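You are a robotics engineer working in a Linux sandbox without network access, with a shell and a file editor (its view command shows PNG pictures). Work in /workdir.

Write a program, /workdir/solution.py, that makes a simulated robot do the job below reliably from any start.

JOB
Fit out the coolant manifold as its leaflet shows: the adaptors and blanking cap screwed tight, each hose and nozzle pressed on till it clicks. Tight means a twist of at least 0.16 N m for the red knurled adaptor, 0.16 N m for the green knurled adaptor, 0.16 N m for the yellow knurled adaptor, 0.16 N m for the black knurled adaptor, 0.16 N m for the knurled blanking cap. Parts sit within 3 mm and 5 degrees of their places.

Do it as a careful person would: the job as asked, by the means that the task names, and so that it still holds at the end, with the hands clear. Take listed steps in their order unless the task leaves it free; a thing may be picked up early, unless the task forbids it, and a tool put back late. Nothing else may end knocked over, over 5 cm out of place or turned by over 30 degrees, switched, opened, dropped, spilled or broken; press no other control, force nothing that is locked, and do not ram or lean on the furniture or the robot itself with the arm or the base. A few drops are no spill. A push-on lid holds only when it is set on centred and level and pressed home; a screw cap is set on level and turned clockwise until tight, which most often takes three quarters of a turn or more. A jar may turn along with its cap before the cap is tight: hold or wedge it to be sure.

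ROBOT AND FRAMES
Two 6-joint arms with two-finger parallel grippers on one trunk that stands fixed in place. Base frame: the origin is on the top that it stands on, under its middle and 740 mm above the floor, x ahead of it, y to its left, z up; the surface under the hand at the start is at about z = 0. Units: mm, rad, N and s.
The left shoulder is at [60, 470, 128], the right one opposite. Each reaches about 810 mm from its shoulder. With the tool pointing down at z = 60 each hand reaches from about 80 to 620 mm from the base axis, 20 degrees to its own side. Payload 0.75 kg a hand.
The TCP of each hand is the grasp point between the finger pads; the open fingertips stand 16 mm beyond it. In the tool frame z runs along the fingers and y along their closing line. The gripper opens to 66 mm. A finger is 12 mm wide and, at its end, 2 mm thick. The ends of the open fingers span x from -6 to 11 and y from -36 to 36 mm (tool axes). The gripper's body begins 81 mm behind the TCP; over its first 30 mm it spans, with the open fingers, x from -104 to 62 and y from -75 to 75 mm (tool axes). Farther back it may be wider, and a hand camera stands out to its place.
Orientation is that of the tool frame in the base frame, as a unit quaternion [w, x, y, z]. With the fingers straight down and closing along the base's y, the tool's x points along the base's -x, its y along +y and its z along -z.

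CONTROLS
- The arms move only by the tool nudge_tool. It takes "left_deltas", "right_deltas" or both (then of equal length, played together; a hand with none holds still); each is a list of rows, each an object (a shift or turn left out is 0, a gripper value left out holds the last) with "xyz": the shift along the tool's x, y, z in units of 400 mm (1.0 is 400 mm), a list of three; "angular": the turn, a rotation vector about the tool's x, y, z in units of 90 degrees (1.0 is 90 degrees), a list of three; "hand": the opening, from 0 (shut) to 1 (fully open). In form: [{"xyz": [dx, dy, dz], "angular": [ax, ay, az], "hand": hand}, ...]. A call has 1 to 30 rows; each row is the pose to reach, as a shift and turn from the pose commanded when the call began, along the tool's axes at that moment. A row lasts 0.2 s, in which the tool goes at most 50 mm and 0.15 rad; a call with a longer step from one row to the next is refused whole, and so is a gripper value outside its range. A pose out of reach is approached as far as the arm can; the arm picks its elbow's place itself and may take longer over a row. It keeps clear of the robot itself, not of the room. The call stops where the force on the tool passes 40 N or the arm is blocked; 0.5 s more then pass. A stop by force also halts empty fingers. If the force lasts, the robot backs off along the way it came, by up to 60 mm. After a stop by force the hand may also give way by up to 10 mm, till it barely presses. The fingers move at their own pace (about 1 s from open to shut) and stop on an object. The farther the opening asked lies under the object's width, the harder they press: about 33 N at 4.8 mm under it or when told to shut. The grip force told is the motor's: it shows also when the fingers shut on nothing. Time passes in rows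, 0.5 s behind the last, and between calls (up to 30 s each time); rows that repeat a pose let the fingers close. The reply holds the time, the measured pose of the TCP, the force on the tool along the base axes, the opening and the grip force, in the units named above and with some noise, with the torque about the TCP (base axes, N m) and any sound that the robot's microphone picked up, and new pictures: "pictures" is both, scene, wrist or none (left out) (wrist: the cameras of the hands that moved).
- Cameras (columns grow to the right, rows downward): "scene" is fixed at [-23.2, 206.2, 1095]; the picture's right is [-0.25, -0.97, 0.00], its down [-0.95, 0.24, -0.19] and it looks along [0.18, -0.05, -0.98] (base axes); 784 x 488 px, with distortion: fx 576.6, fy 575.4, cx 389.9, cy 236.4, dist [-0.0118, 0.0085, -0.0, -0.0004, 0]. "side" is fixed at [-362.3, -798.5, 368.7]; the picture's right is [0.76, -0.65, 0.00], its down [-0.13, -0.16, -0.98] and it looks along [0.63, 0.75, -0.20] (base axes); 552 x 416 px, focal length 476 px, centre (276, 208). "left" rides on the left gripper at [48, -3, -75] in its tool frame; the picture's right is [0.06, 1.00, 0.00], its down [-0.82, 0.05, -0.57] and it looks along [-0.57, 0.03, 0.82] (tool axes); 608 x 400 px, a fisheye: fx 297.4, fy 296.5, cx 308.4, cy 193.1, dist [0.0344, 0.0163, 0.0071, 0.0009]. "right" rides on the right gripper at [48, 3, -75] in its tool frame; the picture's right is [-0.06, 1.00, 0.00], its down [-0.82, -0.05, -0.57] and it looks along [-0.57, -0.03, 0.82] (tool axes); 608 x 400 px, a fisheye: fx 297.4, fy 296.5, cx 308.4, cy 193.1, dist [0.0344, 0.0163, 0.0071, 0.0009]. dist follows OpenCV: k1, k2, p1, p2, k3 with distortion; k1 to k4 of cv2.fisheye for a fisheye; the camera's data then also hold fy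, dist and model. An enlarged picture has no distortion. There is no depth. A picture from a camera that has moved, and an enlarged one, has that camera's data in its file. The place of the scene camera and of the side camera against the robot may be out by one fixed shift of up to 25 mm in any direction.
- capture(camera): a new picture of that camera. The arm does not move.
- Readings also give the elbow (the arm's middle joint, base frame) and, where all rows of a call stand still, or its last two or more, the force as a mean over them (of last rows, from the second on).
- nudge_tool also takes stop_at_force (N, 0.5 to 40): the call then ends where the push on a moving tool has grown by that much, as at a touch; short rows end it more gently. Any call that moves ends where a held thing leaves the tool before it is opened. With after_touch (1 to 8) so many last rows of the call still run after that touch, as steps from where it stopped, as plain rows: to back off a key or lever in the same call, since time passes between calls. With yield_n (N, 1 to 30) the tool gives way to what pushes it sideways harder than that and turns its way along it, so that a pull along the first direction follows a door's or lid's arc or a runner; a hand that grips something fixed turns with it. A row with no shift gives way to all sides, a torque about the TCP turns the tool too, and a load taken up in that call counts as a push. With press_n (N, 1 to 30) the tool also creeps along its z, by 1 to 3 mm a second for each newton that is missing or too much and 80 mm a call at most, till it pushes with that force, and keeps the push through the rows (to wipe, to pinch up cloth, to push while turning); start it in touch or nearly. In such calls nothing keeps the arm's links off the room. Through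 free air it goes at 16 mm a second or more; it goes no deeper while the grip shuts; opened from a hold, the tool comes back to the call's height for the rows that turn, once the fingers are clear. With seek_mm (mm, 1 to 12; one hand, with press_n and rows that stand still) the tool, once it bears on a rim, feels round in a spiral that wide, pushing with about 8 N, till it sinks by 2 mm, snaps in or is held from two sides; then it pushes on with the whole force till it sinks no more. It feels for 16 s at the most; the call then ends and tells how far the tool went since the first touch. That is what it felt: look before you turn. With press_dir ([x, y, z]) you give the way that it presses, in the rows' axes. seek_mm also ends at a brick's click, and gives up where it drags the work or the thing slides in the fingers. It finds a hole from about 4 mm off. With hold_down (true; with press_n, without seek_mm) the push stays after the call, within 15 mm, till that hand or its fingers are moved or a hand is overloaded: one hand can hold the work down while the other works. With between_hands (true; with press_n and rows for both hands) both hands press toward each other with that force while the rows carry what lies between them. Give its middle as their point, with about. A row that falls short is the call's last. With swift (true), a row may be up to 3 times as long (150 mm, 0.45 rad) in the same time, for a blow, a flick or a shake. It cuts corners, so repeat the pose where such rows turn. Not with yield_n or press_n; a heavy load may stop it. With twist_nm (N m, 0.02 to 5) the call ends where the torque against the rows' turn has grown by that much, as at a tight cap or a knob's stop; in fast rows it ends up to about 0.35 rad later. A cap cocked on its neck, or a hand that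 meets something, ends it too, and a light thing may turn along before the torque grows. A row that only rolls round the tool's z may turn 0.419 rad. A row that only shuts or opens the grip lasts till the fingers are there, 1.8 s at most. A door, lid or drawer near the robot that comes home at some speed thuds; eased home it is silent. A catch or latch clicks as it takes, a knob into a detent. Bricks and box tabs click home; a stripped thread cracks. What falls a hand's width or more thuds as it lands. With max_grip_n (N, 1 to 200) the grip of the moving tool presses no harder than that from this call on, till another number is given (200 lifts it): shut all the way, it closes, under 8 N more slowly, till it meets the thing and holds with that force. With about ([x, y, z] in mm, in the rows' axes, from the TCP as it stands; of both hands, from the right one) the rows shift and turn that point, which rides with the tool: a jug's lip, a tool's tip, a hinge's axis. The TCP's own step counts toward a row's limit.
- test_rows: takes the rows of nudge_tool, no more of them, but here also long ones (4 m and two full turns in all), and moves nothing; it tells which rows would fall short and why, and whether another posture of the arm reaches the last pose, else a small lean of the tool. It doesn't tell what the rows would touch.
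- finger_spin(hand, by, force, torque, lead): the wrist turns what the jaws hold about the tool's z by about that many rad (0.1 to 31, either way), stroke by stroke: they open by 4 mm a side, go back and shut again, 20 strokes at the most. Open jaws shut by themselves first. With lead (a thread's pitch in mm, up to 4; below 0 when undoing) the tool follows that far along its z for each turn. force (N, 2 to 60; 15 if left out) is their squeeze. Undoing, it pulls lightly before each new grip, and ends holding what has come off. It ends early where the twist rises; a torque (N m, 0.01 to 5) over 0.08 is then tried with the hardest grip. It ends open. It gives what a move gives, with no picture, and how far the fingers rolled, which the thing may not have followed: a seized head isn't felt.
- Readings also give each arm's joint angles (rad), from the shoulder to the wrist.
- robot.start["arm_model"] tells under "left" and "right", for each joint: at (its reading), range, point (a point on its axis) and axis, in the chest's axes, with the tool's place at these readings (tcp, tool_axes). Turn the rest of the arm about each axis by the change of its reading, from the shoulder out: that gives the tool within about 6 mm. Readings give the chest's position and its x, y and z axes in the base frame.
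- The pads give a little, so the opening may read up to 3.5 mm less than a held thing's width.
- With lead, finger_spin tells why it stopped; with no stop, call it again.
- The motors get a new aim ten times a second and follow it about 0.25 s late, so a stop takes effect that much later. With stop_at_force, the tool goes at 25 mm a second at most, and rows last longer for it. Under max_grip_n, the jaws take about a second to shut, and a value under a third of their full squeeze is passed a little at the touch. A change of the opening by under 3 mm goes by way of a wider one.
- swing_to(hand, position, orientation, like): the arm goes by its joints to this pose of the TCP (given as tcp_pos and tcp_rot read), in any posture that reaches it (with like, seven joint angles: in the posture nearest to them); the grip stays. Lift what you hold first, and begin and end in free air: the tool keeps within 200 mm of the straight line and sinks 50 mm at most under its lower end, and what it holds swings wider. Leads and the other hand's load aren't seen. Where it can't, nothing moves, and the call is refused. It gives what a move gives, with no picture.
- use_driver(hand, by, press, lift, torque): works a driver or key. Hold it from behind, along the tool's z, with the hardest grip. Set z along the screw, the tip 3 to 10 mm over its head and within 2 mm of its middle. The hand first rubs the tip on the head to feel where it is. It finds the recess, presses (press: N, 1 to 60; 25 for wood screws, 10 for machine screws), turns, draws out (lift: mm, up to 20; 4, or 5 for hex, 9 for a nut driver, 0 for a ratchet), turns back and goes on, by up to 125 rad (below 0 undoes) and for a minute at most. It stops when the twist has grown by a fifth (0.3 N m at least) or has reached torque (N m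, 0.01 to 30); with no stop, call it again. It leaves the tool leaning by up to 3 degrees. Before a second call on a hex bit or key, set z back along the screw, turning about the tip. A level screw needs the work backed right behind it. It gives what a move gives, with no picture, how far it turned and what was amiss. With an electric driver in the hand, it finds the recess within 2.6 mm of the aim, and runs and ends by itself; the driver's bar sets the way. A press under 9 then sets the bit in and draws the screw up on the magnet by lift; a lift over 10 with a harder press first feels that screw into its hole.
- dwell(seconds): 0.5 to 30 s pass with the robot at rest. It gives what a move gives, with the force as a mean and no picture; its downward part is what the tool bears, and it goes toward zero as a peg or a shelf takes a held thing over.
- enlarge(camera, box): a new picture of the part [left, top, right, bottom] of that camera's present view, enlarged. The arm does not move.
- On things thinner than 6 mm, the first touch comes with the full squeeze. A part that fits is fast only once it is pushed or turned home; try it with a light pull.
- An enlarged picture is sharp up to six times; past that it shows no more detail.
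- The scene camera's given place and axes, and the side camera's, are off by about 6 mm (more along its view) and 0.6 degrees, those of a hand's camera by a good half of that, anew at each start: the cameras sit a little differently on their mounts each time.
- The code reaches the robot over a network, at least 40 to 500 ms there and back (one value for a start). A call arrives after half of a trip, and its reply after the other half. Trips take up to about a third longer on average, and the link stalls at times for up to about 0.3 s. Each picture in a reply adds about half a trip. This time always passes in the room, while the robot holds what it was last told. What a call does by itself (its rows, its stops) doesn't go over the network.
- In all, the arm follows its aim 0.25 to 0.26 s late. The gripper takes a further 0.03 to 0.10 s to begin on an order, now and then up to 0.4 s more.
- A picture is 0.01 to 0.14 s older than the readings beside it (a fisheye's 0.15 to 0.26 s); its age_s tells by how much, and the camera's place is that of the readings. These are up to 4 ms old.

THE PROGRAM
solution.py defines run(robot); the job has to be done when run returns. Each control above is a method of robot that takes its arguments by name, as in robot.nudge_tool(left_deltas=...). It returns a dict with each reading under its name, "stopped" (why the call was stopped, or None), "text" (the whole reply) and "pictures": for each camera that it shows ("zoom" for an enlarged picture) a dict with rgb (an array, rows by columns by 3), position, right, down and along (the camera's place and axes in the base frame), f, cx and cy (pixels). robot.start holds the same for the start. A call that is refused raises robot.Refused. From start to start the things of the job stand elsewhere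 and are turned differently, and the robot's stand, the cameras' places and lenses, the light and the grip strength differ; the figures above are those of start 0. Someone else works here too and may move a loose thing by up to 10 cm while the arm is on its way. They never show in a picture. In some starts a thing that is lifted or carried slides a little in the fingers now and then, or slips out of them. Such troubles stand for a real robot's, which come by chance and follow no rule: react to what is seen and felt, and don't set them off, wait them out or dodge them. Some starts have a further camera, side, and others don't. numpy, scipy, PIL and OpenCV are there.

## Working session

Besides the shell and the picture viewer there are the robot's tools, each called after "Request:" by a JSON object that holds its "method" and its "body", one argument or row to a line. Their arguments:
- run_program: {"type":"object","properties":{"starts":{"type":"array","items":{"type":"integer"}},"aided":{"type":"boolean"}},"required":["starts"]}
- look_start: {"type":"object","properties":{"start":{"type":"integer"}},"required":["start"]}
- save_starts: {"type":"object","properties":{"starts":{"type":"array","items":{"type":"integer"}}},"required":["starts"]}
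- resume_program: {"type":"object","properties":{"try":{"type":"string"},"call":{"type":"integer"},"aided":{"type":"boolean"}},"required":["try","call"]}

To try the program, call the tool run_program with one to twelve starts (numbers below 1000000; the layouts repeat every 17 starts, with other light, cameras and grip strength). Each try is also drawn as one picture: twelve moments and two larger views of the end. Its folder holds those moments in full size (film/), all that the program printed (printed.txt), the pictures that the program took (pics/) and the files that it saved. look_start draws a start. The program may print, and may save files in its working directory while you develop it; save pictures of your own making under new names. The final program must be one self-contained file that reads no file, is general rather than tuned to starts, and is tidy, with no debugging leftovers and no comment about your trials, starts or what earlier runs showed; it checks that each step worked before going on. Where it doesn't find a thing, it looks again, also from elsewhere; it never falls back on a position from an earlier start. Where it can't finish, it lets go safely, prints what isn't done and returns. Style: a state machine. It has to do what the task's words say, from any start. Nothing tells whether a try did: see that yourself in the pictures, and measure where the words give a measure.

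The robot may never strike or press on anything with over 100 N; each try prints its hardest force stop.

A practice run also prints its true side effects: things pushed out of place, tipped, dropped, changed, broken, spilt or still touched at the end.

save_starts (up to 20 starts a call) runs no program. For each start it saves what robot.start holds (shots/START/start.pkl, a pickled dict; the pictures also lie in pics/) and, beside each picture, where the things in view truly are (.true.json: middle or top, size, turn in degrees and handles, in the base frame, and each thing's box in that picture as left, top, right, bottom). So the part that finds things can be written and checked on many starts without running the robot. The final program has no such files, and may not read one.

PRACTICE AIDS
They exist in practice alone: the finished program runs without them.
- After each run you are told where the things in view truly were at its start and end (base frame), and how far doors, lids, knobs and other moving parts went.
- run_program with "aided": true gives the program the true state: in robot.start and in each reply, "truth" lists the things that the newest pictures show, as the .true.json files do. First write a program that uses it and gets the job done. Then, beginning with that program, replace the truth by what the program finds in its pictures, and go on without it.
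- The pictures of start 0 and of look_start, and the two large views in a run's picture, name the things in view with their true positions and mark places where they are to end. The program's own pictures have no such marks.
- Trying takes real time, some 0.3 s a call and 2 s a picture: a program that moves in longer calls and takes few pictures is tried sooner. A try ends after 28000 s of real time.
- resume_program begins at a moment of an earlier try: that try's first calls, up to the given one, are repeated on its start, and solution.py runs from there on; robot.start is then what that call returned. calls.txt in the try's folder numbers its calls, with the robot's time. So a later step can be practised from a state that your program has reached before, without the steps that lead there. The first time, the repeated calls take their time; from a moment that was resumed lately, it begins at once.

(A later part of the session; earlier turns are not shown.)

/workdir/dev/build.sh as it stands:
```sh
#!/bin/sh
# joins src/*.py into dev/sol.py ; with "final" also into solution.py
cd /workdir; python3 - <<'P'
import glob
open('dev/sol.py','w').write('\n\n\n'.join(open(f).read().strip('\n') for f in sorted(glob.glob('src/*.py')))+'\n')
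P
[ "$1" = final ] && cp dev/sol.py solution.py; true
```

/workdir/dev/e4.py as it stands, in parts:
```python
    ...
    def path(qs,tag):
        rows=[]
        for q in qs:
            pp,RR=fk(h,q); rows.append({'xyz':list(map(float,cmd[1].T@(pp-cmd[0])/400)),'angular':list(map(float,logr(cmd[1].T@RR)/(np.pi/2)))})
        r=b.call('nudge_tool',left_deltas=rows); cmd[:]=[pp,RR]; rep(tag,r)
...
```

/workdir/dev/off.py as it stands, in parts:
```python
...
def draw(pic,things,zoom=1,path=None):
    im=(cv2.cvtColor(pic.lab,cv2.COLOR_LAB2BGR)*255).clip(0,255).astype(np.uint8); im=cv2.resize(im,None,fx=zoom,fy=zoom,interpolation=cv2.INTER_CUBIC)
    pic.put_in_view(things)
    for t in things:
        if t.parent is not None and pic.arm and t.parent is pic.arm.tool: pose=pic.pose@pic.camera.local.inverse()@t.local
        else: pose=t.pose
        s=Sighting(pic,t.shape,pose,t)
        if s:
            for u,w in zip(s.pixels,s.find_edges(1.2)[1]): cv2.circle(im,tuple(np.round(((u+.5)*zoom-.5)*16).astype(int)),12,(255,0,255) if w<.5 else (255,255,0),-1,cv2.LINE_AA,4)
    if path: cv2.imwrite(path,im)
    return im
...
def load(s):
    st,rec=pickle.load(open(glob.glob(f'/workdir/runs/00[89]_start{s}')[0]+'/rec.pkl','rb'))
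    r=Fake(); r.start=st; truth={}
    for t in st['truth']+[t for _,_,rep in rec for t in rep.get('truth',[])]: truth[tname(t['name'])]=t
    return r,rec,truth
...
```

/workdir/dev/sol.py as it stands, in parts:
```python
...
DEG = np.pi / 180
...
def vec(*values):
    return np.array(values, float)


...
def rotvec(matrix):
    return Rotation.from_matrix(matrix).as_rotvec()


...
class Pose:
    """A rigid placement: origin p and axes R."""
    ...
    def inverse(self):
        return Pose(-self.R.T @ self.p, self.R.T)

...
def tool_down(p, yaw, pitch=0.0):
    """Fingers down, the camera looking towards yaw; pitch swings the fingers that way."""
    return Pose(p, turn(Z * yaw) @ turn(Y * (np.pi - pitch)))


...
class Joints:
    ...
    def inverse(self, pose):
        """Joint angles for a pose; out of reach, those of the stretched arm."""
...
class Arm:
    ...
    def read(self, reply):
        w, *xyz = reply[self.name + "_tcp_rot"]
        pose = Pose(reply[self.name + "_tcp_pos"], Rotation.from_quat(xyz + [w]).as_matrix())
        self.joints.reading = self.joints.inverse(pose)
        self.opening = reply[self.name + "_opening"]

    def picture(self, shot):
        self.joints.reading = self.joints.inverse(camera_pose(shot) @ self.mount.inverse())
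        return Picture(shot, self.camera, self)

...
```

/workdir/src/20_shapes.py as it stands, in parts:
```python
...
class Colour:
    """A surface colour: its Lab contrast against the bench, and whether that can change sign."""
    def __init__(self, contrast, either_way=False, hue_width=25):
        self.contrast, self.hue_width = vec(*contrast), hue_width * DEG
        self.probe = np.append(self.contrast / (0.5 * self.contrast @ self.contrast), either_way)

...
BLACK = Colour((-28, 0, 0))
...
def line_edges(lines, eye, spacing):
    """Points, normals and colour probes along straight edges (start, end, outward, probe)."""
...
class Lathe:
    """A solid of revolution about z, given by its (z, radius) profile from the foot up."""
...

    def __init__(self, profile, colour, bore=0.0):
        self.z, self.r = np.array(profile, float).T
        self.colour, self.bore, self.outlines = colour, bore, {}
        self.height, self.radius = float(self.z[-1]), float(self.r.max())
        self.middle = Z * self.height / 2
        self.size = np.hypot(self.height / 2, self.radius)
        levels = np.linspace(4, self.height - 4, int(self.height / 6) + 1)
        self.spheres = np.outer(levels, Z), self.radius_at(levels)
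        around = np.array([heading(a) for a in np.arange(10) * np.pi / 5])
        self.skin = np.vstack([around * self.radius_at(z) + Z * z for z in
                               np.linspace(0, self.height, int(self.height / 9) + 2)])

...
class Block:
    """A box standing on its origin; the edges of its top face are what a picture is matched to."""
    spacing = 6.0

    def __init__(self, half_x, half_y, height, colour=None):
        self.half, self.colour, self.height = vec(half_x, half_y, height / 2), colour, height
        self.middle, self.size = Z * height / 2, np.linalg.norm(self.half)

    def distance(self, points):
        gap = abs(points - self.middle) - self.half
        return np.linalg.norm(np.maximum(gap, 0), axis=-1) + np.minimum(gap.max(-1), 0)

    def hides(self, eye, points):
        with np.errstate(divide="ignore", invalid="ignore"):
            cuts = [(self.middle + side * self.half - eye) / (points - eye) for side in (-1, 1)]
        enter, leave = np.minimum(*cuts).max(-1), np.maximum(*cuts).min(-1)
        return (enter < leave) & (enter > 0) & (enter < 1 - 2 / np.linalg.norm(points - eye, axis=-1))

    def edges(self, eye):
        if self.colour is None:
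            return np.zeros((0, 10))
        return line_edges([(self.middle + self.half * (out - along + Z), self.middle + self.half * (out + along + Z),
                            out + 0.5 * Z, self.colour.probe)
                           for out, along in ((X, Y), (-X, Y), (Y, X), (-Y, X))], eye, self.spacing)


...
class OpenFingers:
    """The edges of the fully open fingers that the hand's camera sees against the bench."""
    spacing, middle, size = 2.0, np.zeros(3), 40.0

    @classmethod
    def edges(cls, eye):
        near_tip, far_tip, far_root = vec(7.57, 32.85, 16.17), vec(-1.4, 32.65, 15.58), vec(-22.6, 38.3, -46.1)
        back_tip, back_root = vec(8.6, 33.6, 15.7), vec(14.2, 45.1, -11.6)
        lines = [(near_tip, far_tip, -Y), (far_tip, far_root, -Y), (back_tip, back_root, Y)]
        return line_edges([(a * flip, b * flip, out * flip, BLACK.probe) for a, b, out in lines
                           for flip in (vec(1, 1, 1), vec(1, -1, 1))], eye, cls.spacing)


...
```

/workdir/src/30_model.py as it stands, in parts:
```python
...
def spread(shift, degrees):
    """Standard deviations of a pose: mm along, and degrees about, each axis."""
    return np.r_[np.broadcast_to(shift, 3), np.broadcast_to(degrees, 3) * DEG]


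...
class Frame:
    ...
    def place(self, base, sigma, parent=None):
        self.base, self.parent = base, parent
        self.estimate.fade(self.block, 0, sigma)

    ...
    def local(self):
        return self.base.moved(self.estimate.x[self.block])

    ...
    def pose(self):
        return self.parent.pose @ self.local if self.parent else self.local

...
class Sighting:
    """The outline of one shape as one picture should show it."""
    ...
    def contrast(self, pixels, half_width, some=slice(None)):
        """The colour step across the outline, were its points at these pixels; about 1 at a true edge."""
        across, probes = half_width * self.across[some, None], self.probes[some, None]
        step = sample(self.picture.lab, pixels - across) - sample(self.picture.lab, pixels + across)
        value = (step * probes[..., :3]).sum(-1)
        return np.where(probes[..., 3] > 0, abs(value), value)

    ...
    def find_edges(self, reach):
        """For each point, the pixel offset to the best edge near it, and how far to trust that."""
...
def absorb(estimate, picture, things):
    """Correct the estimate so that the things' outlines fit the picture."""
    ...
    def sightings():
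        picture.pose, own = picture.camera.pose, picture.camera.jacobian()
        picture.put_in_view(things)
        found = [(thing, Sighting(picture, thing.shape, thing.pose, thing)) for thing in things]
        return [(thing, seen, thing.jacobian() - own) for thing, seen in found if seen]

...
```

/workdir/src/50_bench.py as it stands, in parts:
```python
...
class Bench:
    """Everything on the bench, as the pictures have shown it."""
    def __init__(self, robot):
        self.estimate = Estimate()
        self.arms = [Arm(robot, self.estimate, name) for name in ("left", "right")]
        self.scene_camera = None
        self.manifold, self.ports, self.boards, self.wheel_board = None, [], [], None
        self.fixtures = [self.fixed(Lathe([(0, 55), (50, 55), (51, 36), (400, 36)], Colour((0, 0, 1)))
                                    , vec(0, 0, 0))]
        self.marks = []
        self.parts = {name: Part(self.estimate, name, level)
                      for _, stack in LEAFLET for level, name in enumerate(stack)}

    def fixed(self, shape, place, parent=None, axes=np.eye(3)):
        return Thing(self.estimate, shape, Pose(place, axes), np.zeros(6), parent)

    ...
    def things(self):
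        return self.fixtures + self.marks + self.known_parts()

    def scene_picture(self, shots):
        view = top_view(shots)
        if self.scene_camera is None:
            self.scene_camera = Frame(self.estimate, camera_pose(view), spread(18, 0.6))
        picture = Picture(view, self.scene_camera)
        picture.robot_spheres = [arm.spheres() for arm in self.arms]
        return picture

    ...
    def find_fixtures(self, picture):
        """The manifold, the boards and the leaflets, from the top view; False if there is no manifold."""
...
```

View /workdir/v/a.png

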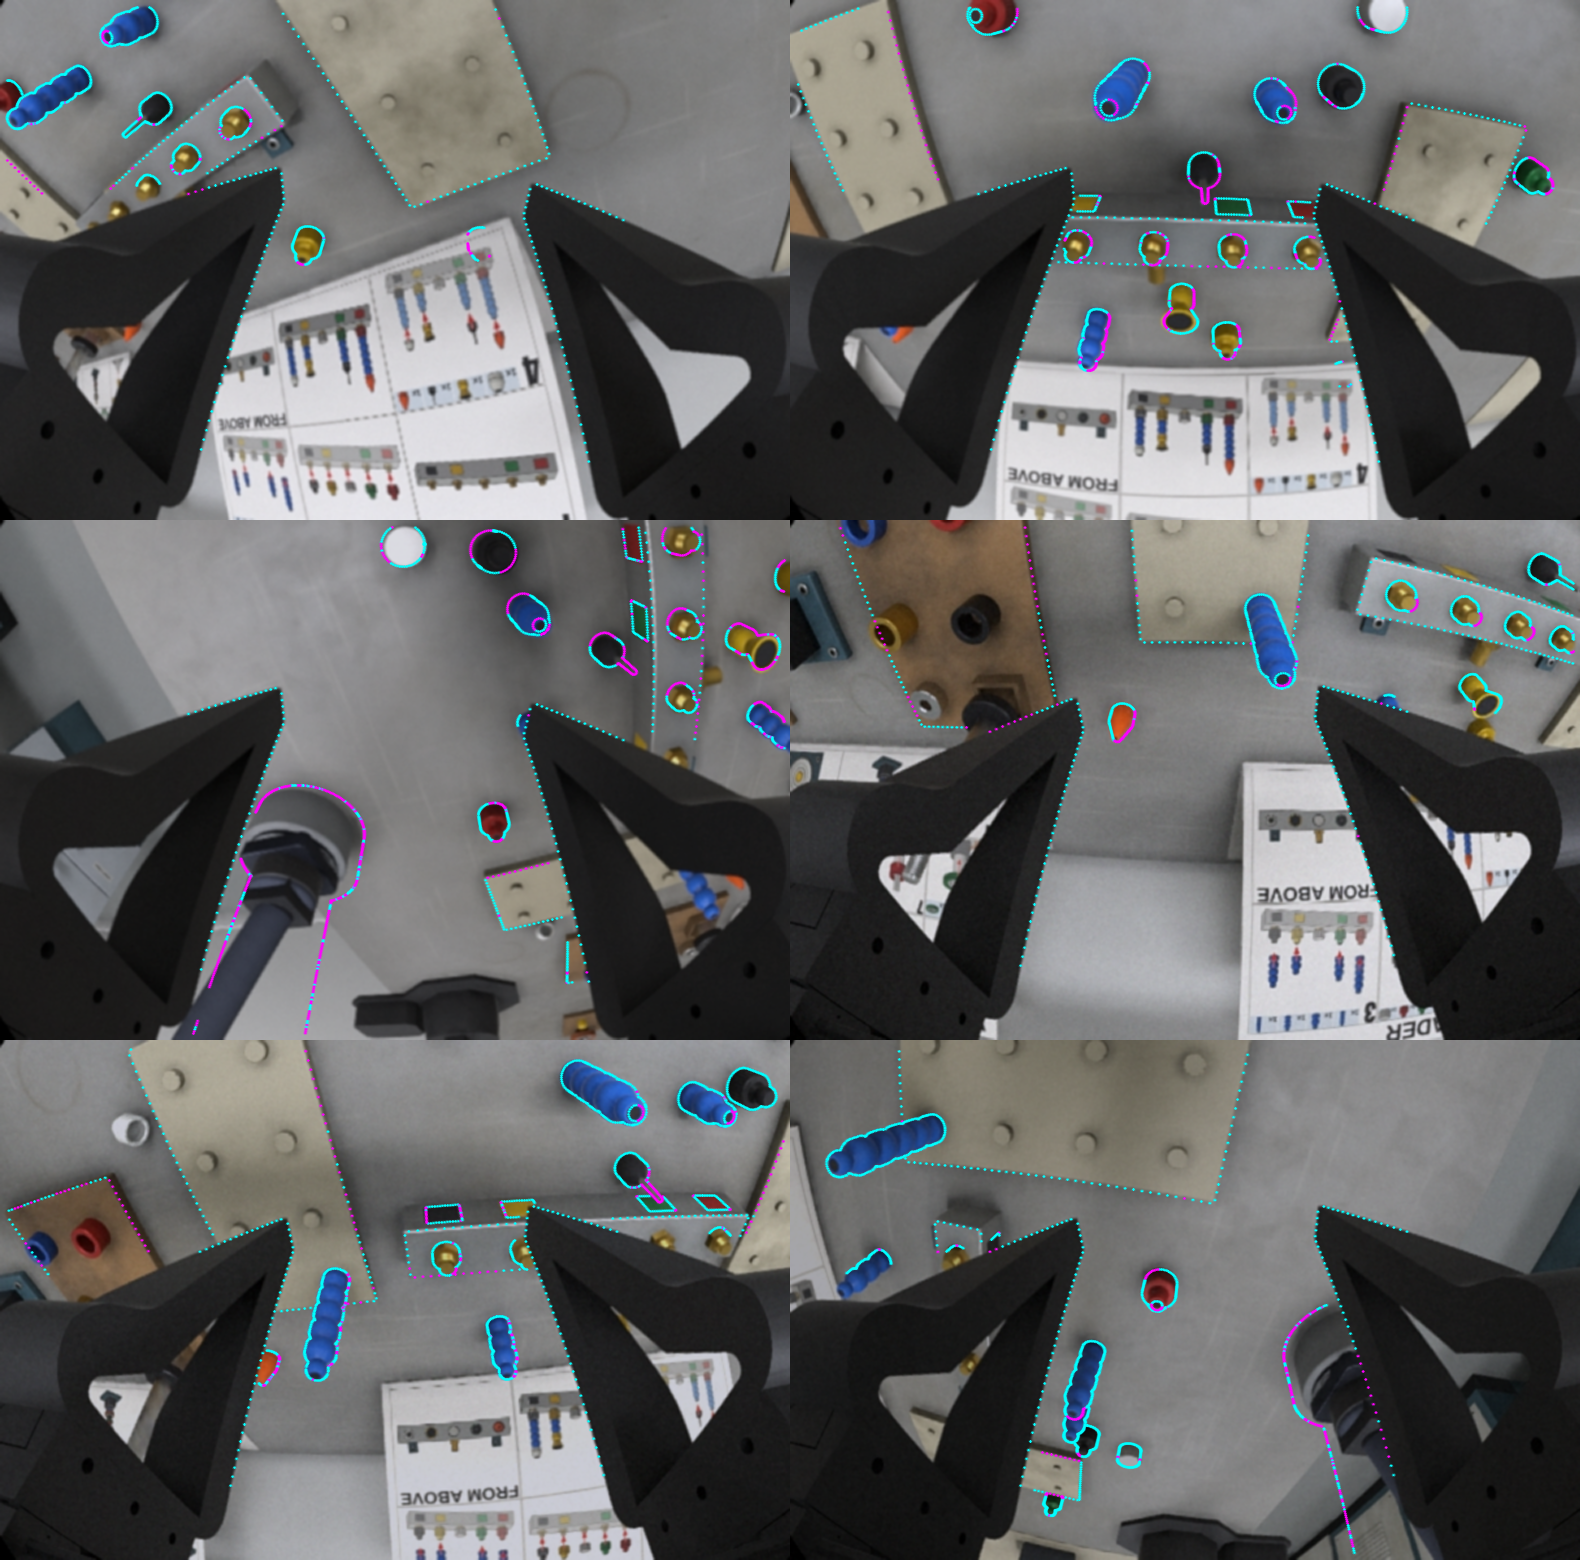

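View /workdir/v/top.png

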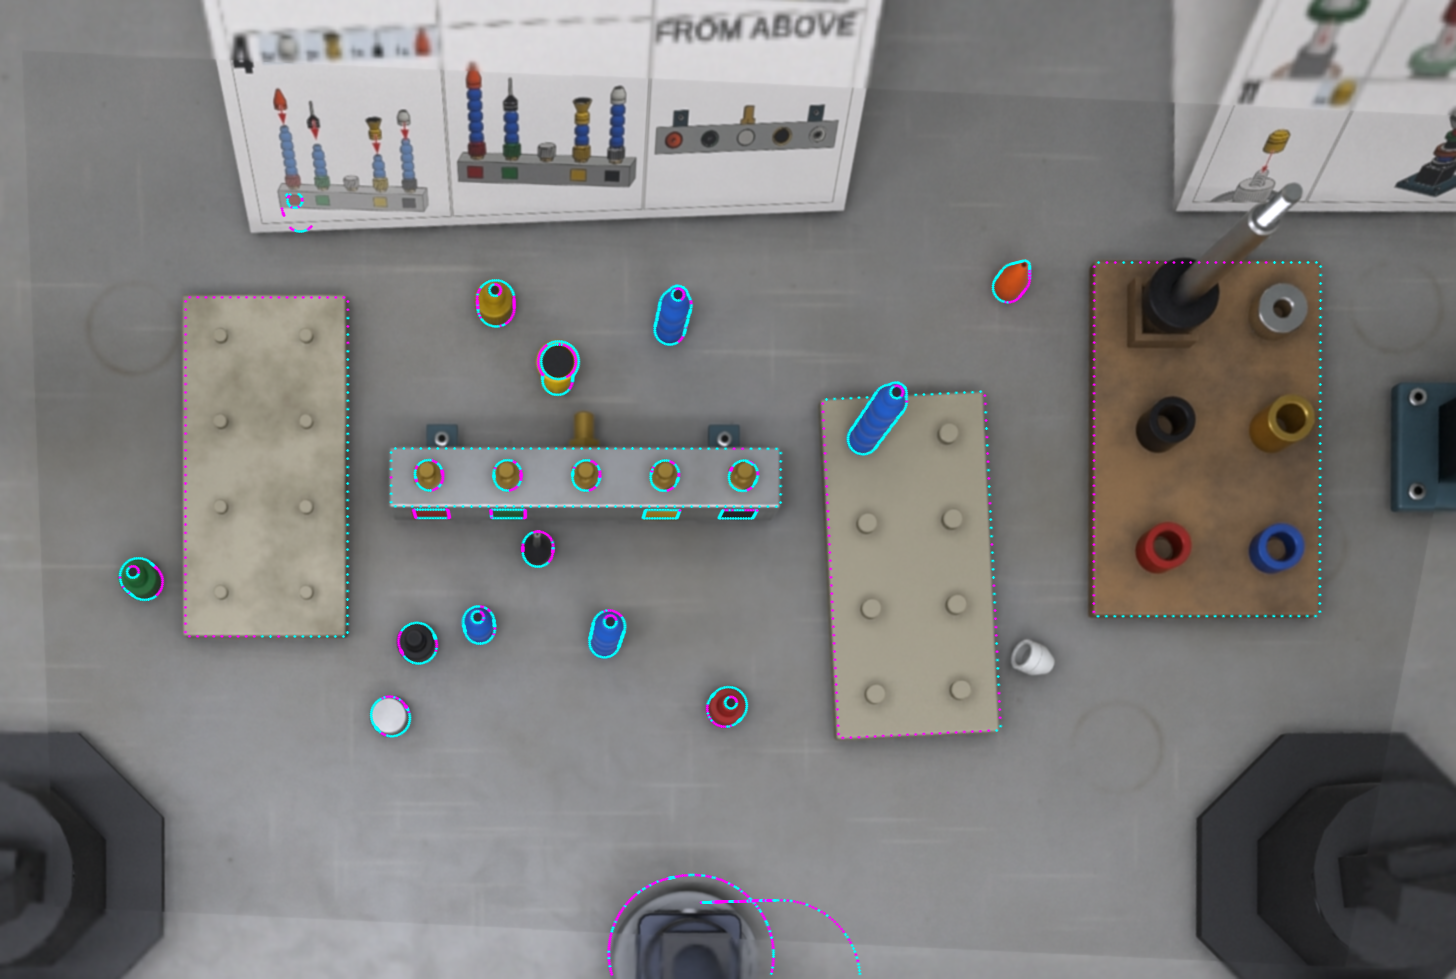

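```bash
cd /workdir; python3 - <<'E'
s=open('src/20_shapes.py').read()
s=s.replace('def __init__(self, profile, colour, bore=0.0):','def __init__(self, profile, colour=None, bore=0.0):')
s=s.replace('''        if self.colour is None:
            return np.zeros((0, 10))
        return line_edges([(self.middle + self.half * (out - along + Z), self.middle + self.half * (out + along + Z),
                            out + 0.5 * Z, self.colour.probe)
                           for out, along in ((X, Y), (-X, Y), (Y, X), (-Y, X))], eye, self.spacing)
''','''        lines = []
        for out, along in ((X, Y), (-X, Y), (Y, X), (-Y, X)):
            level = -Z if eye @ out > self.half @ abs(out) and not self.colour.probe[3] else Z
            ends = [self.middle + self.half * (out + level + side * along) for side in (-1, 1)]
            lines.append((*ends, out + 0.5 * level, self.colour.probe))
        return line_edges(lines, eye, self.spacing)
''')
s=s.replace('''    """A box standing on its origin; the edges of its top face are what a picture is matched to."""''','''    """A box standing on its origin; pictures are matched to its outline, or on bare metal to its top face."""''')
s=s.replace('''    spacing, middle, size = 2.0, np.zeros(3), 40.0
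''','''    spacing, middle, size, colour = 2.0, np.zeros(3), 40.0, BLACK
''')
open('src/20_shapes.py','w').write(s)
s=open('src/30_model.py').read()
s=s.replace("for thing in things]\n        return [(thing, seen","for thing in things if thing.shape.colour]\n        return [(thing, seen")
open('src/30_model.py','w').write(s)
s=open('src/50_bench.py').read()
s=s.replace('''self.fixed(Lathe([(0, 55), (50, 55), (51, 36), (400, 36)], Colour((0, 0, 1)))
                                    , vec(0, 0, 0))]''','''self.fixed(CAMERA_POST, np.zeros(3))]''')
open('src/50_bench.py','w').write(s)
open('src/20_shapes.py','a').write('CAMERA_POST = Lathe([(0, 50), (40, 50), (41, 40), (90, 36), (400, 20)])\n')
E
sed -i 's/    for t in things:/    for t in [t for t in things if t.shape.colour]:/' dev/off.py
dev/build.sh; python3 dev/off.py 22 22 | head -1 | cut -c1-900
cat > /tmp/t3.py <<'E'
import sys; sys.path.insert(0,'/workdir/dev')
from off import *
# residuals by shape and height with the parts at their true places
R={};COL={};FX=[]
for s in map(int,sys.argv[1:]):
    r,rec,truth=load(s); b=Bench(r)
    for a in b.arms: a.joints.reading=a.joints.inverse(tool_down(vec(270,450*a.side,300),0))
    top=b.scene_picture([c for k,c,_ in rec if k in('scene','tile')]); b.find_fixtures(top)
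    for n,p in b.parts.items():
        t=truth[n]
        if t['tilt']==0: p.status='fitted'; p.place(Pose(vec(*t['centre'][:2],t['foot_top_z'][0])),spread((.3,.3,0),0))
    b.absorb(top); pics=[top]
    for k,c,rep in rec:
        if k in('left','right'):
            a=b.arms[k=='right']; a.read(rep); p=a.picture(c); b.absorb(p,[a.fingers]); pics.append(p)
    b.estimate.cov*=2
    for p in pics: b.absorb(p,[p.arm.fingers] if p.arm else [])
    for p in pics:
        for t in b.things():
            if not t.shape.colour: continue
            S=Sighting(p,t.shape,t.pose,t)
            if not S or S.scale<.9: continue
            o,w=S.find_edges(1.5); L=t.pose.local(S.points); n=getattr(t,'name',None) or type(t.shape).__name__+str(int(t.shape.size))
            N=S.normals@t.pose.R
            for l,nn,oo,ww,c in zip(L,N,o,w,S.contrast(S.pixels[:,None]+(S.across*o[:,None])[:,None],1.)[:,0]):
                if isinstance(t.shape,Lathe): key='bore' if abs(np.hypot(*l[:2])-t.shape.bore)<.01 else int(l[2]//6*6)
                else: key=str(np.round(l/np.maximum(getattr(t.shape,'half',vec(1,12,11)),1)*.51).astype(int))
                R.setdefault(n,{}).setdefault(key,[]).append((oo/S.scale,ww,c))
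    print(s,b.manifold.pose.p[:2],'%.2f'%(rotvec(b.manifold.pose.R)[2]/DEG),'wheel',b.wheel_board.pose.local(vec(*truth['wheel arbor']['centre'])),b.estimate.x[b.scene_camera.block]/spread(1,1),[(a.joints.offsets/DEG,b.estimate.x[a.camera.block][:3]) for a in b.arms],flush=True)
for n,d in R.items():
    print(n,' '.join(f'{k}:{np.median(v[v[:,1]>.3,0]):+.1f}/{v[:,1].mean():.1f}/{np.median(v[:,2]):.1f}' for k,v in sorted(((k,np.array(v)) for k,v in d.items()),key=lambda e:str(e[0]).zfill(3)) if (v[:,1]>.3).sum()>10))
E
python3 /tmp/t3.py 17 19 20 22 24 28
```

```text
22 man [337.4  67. ] 0.0 fx11 24s med [ 2.5 -3.  -0. ] mad [0.5 0.4 0.4] red adaptor:BAD[ 2.  -3.7 -0.2]t0/0 s0.80 v7.0; longest hose:BAD[ 2.5 -4.3  0.1]t0/0 s0.92 v6.8; cone nozzle:BAD[ 3.3 -4.9 -0. ]t0/0 s0.89 v5.2; green adaptor:BAD[ 2.4 -0.8 -0.5]t0/0 s0.80 v5.4; medium hose:BAD[ 3.6 -3.2  0. ]t0/0 s0.90 v5.7; needle nozzle:BAD[ 2.7 -3.1 -0.7]t0/0 s0.67 v6.8; blanking cap:BAD[ 2.5 -2.1 -3.2]t169/0 s0.78 v5.9; yellow adaptor:BAD[ 3.6 -2.6 -0.5]t0/0 s0.86 v6.0; short hose:BAD[ 2.  -2.6  0.1]t0/0 s0.83 v7.0; flare nozzle:BAD[ 3.3 -2.8  0.1]t0/0 s0.86 v6.0; black adaptor:BAD[ 2.1 -2.6 -0.6]t0/0 s0.93 v6.7; long hose:BAD[ 2.2 -3.   0.5]t0/0 s0.87 v7.0; stub nozzle:BAD[ 3.3 -6.4  0.7]t0/113 s0.57 v4.5
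17 [235.   70.1] 0.01 wheel [ 85.2  37.9 104. ] [19.5 13.2  6.1 -0.5  0.1 -0.3] [(array([ 0.5, -0.8,  0.6, -1.5, -0.5, -0.2]), array([ 2.1, -2.3, -2.9])), (array([-0.4, -0.2,  0.1,  0.6,  0.1, -2.2]), array([ 1.6,  2.1, -1. ]))]
19 [335.1  20.3] 0.06 wheel [113.1  37.  104. ] [18.7  2.8 10.9  0.5 -0.3  0.5] [(array([-0.4, -0.1, -0.2,  0.9,  0.1,  1.7]), array([ 2. ,  0.8, -1.8])), (array([ 1.3, -0.8,  0.8, -0.6, -2.7, -3.3]), array([ 2.4,  1.8, -4.7]))]
20 [334.9  20.2] -0.02 wheel [ 66.6  37.9 104. ] [ 1.8 11.4 13.7  0.   0.9 -0.2] [(array([ 0.4, -0.4, -0.1, -1.2, -0. ,  0.6]), array([ 3.3, -1.7,  1.2])), (array([-1.1,  0.1, -0.6,  1.4,  1.6, -0.1]), array([-1.6, -0.8,  3.1]))]
22 [335.   69.9] 0.05 wheel [ 84.4  37.1 104. ] [19.  -1.5  6.3 -0.2  0.8  0.1] [(array([ 1.4, -0.6,  0.3, -3.4,  0.4,  3.7]), array([ 0. , -0.8,  0.4])), (array([ 0.5,  0.2, -0.1, -1.6,  0.1,  4.1]), array([ 1.3, -1.1, -3.3]))]
24 [284.6  20.1] 0.06 wheel [ 85.   16.5 104. ] [21.7 -1.4  2.4 -1.1  0.   0.5] [(array([ 1. ,  0.6, -0.9, -0.5,  2.7, -0.5]), array([ 2.7,  2.7, -4. ])), (array([ 0.3, -0.1, -0.2, -0.6, -0.1,  2.4]), array([ 3.1, -1.7, -6.5]))]
28 [284.8 120.1] 0.12 wheel [ 84.3  36.6 104. ] [-9.6 -2.   6.3 -0.1 -0.  -0.2] [(array([ 0.7, -0.1, -0.3, -1.3,  0.6, -0.6]), array([-1.6, -1.3,  6.4])), (array([-0. , -0.9,  0.8,  1.2, -1.5, -2.9]), array([2.6, 4. , 0.6]))]
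Block137 [ 0 -1  1]:-0.2/0.9/3.0 [-1  0  1]:+0.4/0.9/4.3 [0 1 1]:+0.0/1.0/3.4 [1 0 1]:+0.4/0.9/3.1
Lathe12 -6:-0.8/0.8/0.8 0:-0.4/0.9/0.8 6:-0.3/0.9/0.9 12:-0.9/0.7/1.0
Block133 [ 0 -1  0]:-0.5/0.3/0.1 [ 0 -1  1]:-0.2/0.6/0.5 [-1  0  0]:-0.2/0.4/0.1 [-1  0  1]:+0.0/0.5/0.1 [0 1 0]:-0.4/0.5/0.4 [0 1 1]:+0.0/0.7/0.5 [1 0 0]:+0.2/0.5/0.4 [1 0 1]:-0.2/0.4/0.1
Block148 [ 0 -1  1]:-0.6/0.5/0.5 [-1  0  0]:-0.4/0.6/0.5 [-1  0  1]:-0.6/0.6/0.6 [0 1 0]:-0.4/0.6/0.4 [1 0 0]:+0.1/0.8/0.4 [1 0 1]:-0.5/0.4/0.3
Label16 [ 0  0 -1]:+0.0/0.9/0.8 [ 0 -1  0]:+0.2/0.9/0.8 [0 0 1]:-0.3/0.9/0.9 [0 1 0]:+0.1/0.9/0.8
red adaptor -6:-0.5/0.7/0.5 0:-0.4/0.8/0.5 6:-0.2/1.0/0.8 12:-0.2/1.0/0.8 24:-0.2/0.9/0.6 30:+0.3/0.6/0.4 bore:+0.6/0.8/0.8
longest hose -6:-0.3/1.0/0.9 0:-0.2/1.0/0.9 6:-0.1/1.0/0.9 18:-0.2/1.0/1.0 24:-0.1/1.0/0.9 36:-0.2/1.0/1.0 42:-0.2/1.0/0.8 48:-0.3/1.0/0.9 54:-0.1/1.0/1.0 60:-0.2/1.0/0.8 66:-0.3/1.0/0.9 72:-0.2/1.0/1.0 78:-0.4/1.0/1.0 84:-0.2/1.0/1.0 90:+0.0/1.0/1.0 bore:+0.6/0.8/0.9
cone nozzle -6:-0.5/0.8/0.6 0:-0.5/0.9/0.6 6:-0.3/0.9/0.6 12:-0.7/0.8/0.6 18:-0.7/0.9/0.7 24:-0.6/0.9/0.8 30:-0.2/1.0/0.6 36:-0.2/0.8/0.5
green adaptor -6:-0.4/0.7/0.5 0:-0.3/0.8/0.5 6:+0.0/1.0/0.9 12:+0.0/1.0/0.9 24:+0.0/1.0/0.8 30:+0.4/0.8/0.5 bore:+0.8/0.8/0.9
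medium hose -6:-0.4/0.9/0.7 0:-0.3/0.9/0.8 6:+0.0/0.9/0.8 18:-0.2/1.0/0.9 24:-0.2/1.0/0.8 36:-0.2/1.0/1.0 42:-0.2/1.0/1.0 54:+0.0/1.0/1.0 60:+0.3/0.9/0.7 bore:+0.6/0.8/1.0
needle nozzle -6:-0.2/1.0/1.3 0:-0.3/1.0/1.3 6:-0.2/1.0/1.3 12:-0.6/0.8/1.2 18:-0.6/0.9/1.1 24:+0.0/0.9/0.7 30:+0.0/0.8/0.7 36:+0.0/0.8/0.7 42:+0.0/0.7/0.6 48:-0.5/0.7/0.7
blanking cap -6:-0.1/0.8/1.7 0:+0.0/0.8/1.5 6:-0.2/0.7/2.3 12:-0.4/0.8/2.6 18:+0.0/0.9/2.5
yellow adaptor -6:-0.4/0.6/0.4 0:-0.3/0.8/0.6 6:+0.0/1.0/0.8 12:+0.0/1.0/0.8 24:+0.2/0.9/0.7 30:+0.4/0.7/0.4 bore:+0.9/0.7/0.8
short hose -6:-0.4/0.9/0.7 0:-0.3/0.9/0.7 6:-0.1/1.0/0.7 18:-0.2/1.0/0.9 24:-0.3/1.0/0.9 36:+0.0/1.0/1.0 42:+0.2/1.0/0.7 bore:+0.8/0.7/0.9
flare nozzle -6:-0.2/1.0/0.7 0:-0.2/1.0/0.8 6:+0.0/0.9/1.0 12:-0.2/0.9/0.7 24:+0.2/1.0/0.9 30:+0.5/0.9/1.1 36:+0.4/0.9/1.0 bore:+0.6/0.8/1.1
black adaptor 0:+0.0/0.9/1.4 6:+0.3/0.9/1.5 12:+0.1/0.9/1.5 24:-0.2/0.9/1.5 30:-0.5/0.9/1.6
long hose -6:-0.4/0.9/0.7 0:-0.3/0.9/0.7 6:-0.2/1.0/0.7 18:-0.2/1.0/0.8 24:-0.2/1.0/0.7 36:-0.3/1.0/0.9 42:-0.2/1.0/0.8 48:-0.4/1.0/0.9 54:-0.2/1.0/1.0 60:-0.4/1.0/0.9 66:-0.2/0.9/0.9 72:-0.1/1.0/1.0 78:+0.2/0.8/0.6 bore:+0.6/0.7/1.0
stub nozzle -6:+0.2/0.8/0.6 0:+0.0/0.7/0.8 6:+0.0/0.8/0.9 12:-0.1/0.8/1.2 18:+0.0/1.0/2.3 24:+0.4/0.8/2.3 bore:+0.8/0.9/4.5Traceback (most recent call last):
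  File "/workdir/dev/off.py", line 57, in <module>
    b,pics,truth=survey(s,len(sys.argv)==2)
                 ~~~~~~^^^^^^^^^^^^^^^^^^^^
  File "/workdir/dev/off.py", line 53, in survey
    report(b,truth,f'{s} man {b.manifold.pose.p[:2]} {rotvec(b.manifold.pose.R)[2]/DEG:.1f} fx{len(b.fixtures)} %.0fs'%(time.time()-t0))
    ~~~~~~^^^^^^^^^^^^^^^^^^^^^^^^^^^^^^^^^^^^^^^^^^^^^^^^^^^^^^^^^^^^^^^^^^^^^^^^^^^^^^^^^^^^^^^^^^^^^^^^^^^^^^^^^^^^^^^^^^^^^^^^^^^^^^
  File "/workdir/dev/off.py", line 31, in report
    print(tag,'med',np.median(E,0),'mad',np.median(abs(E-np.median(E,0)),0),'; '.join(out),flush=True)
    ~~~~~^^^^^^^^^^^^^^^^^^^^^^^^^^^^^^^^^^^^^^^^^^^^^^^^^^^^^^^^^^^^^^^^^^^^^^^^^^^^^^^^^^^^^^^^^^^^^
BrokenPipeError: [Errno 32] Broken pipe
Exception ignored on flushing sys.stdout:
BrokenPipeError: [Errno 32] Broken pipe
```

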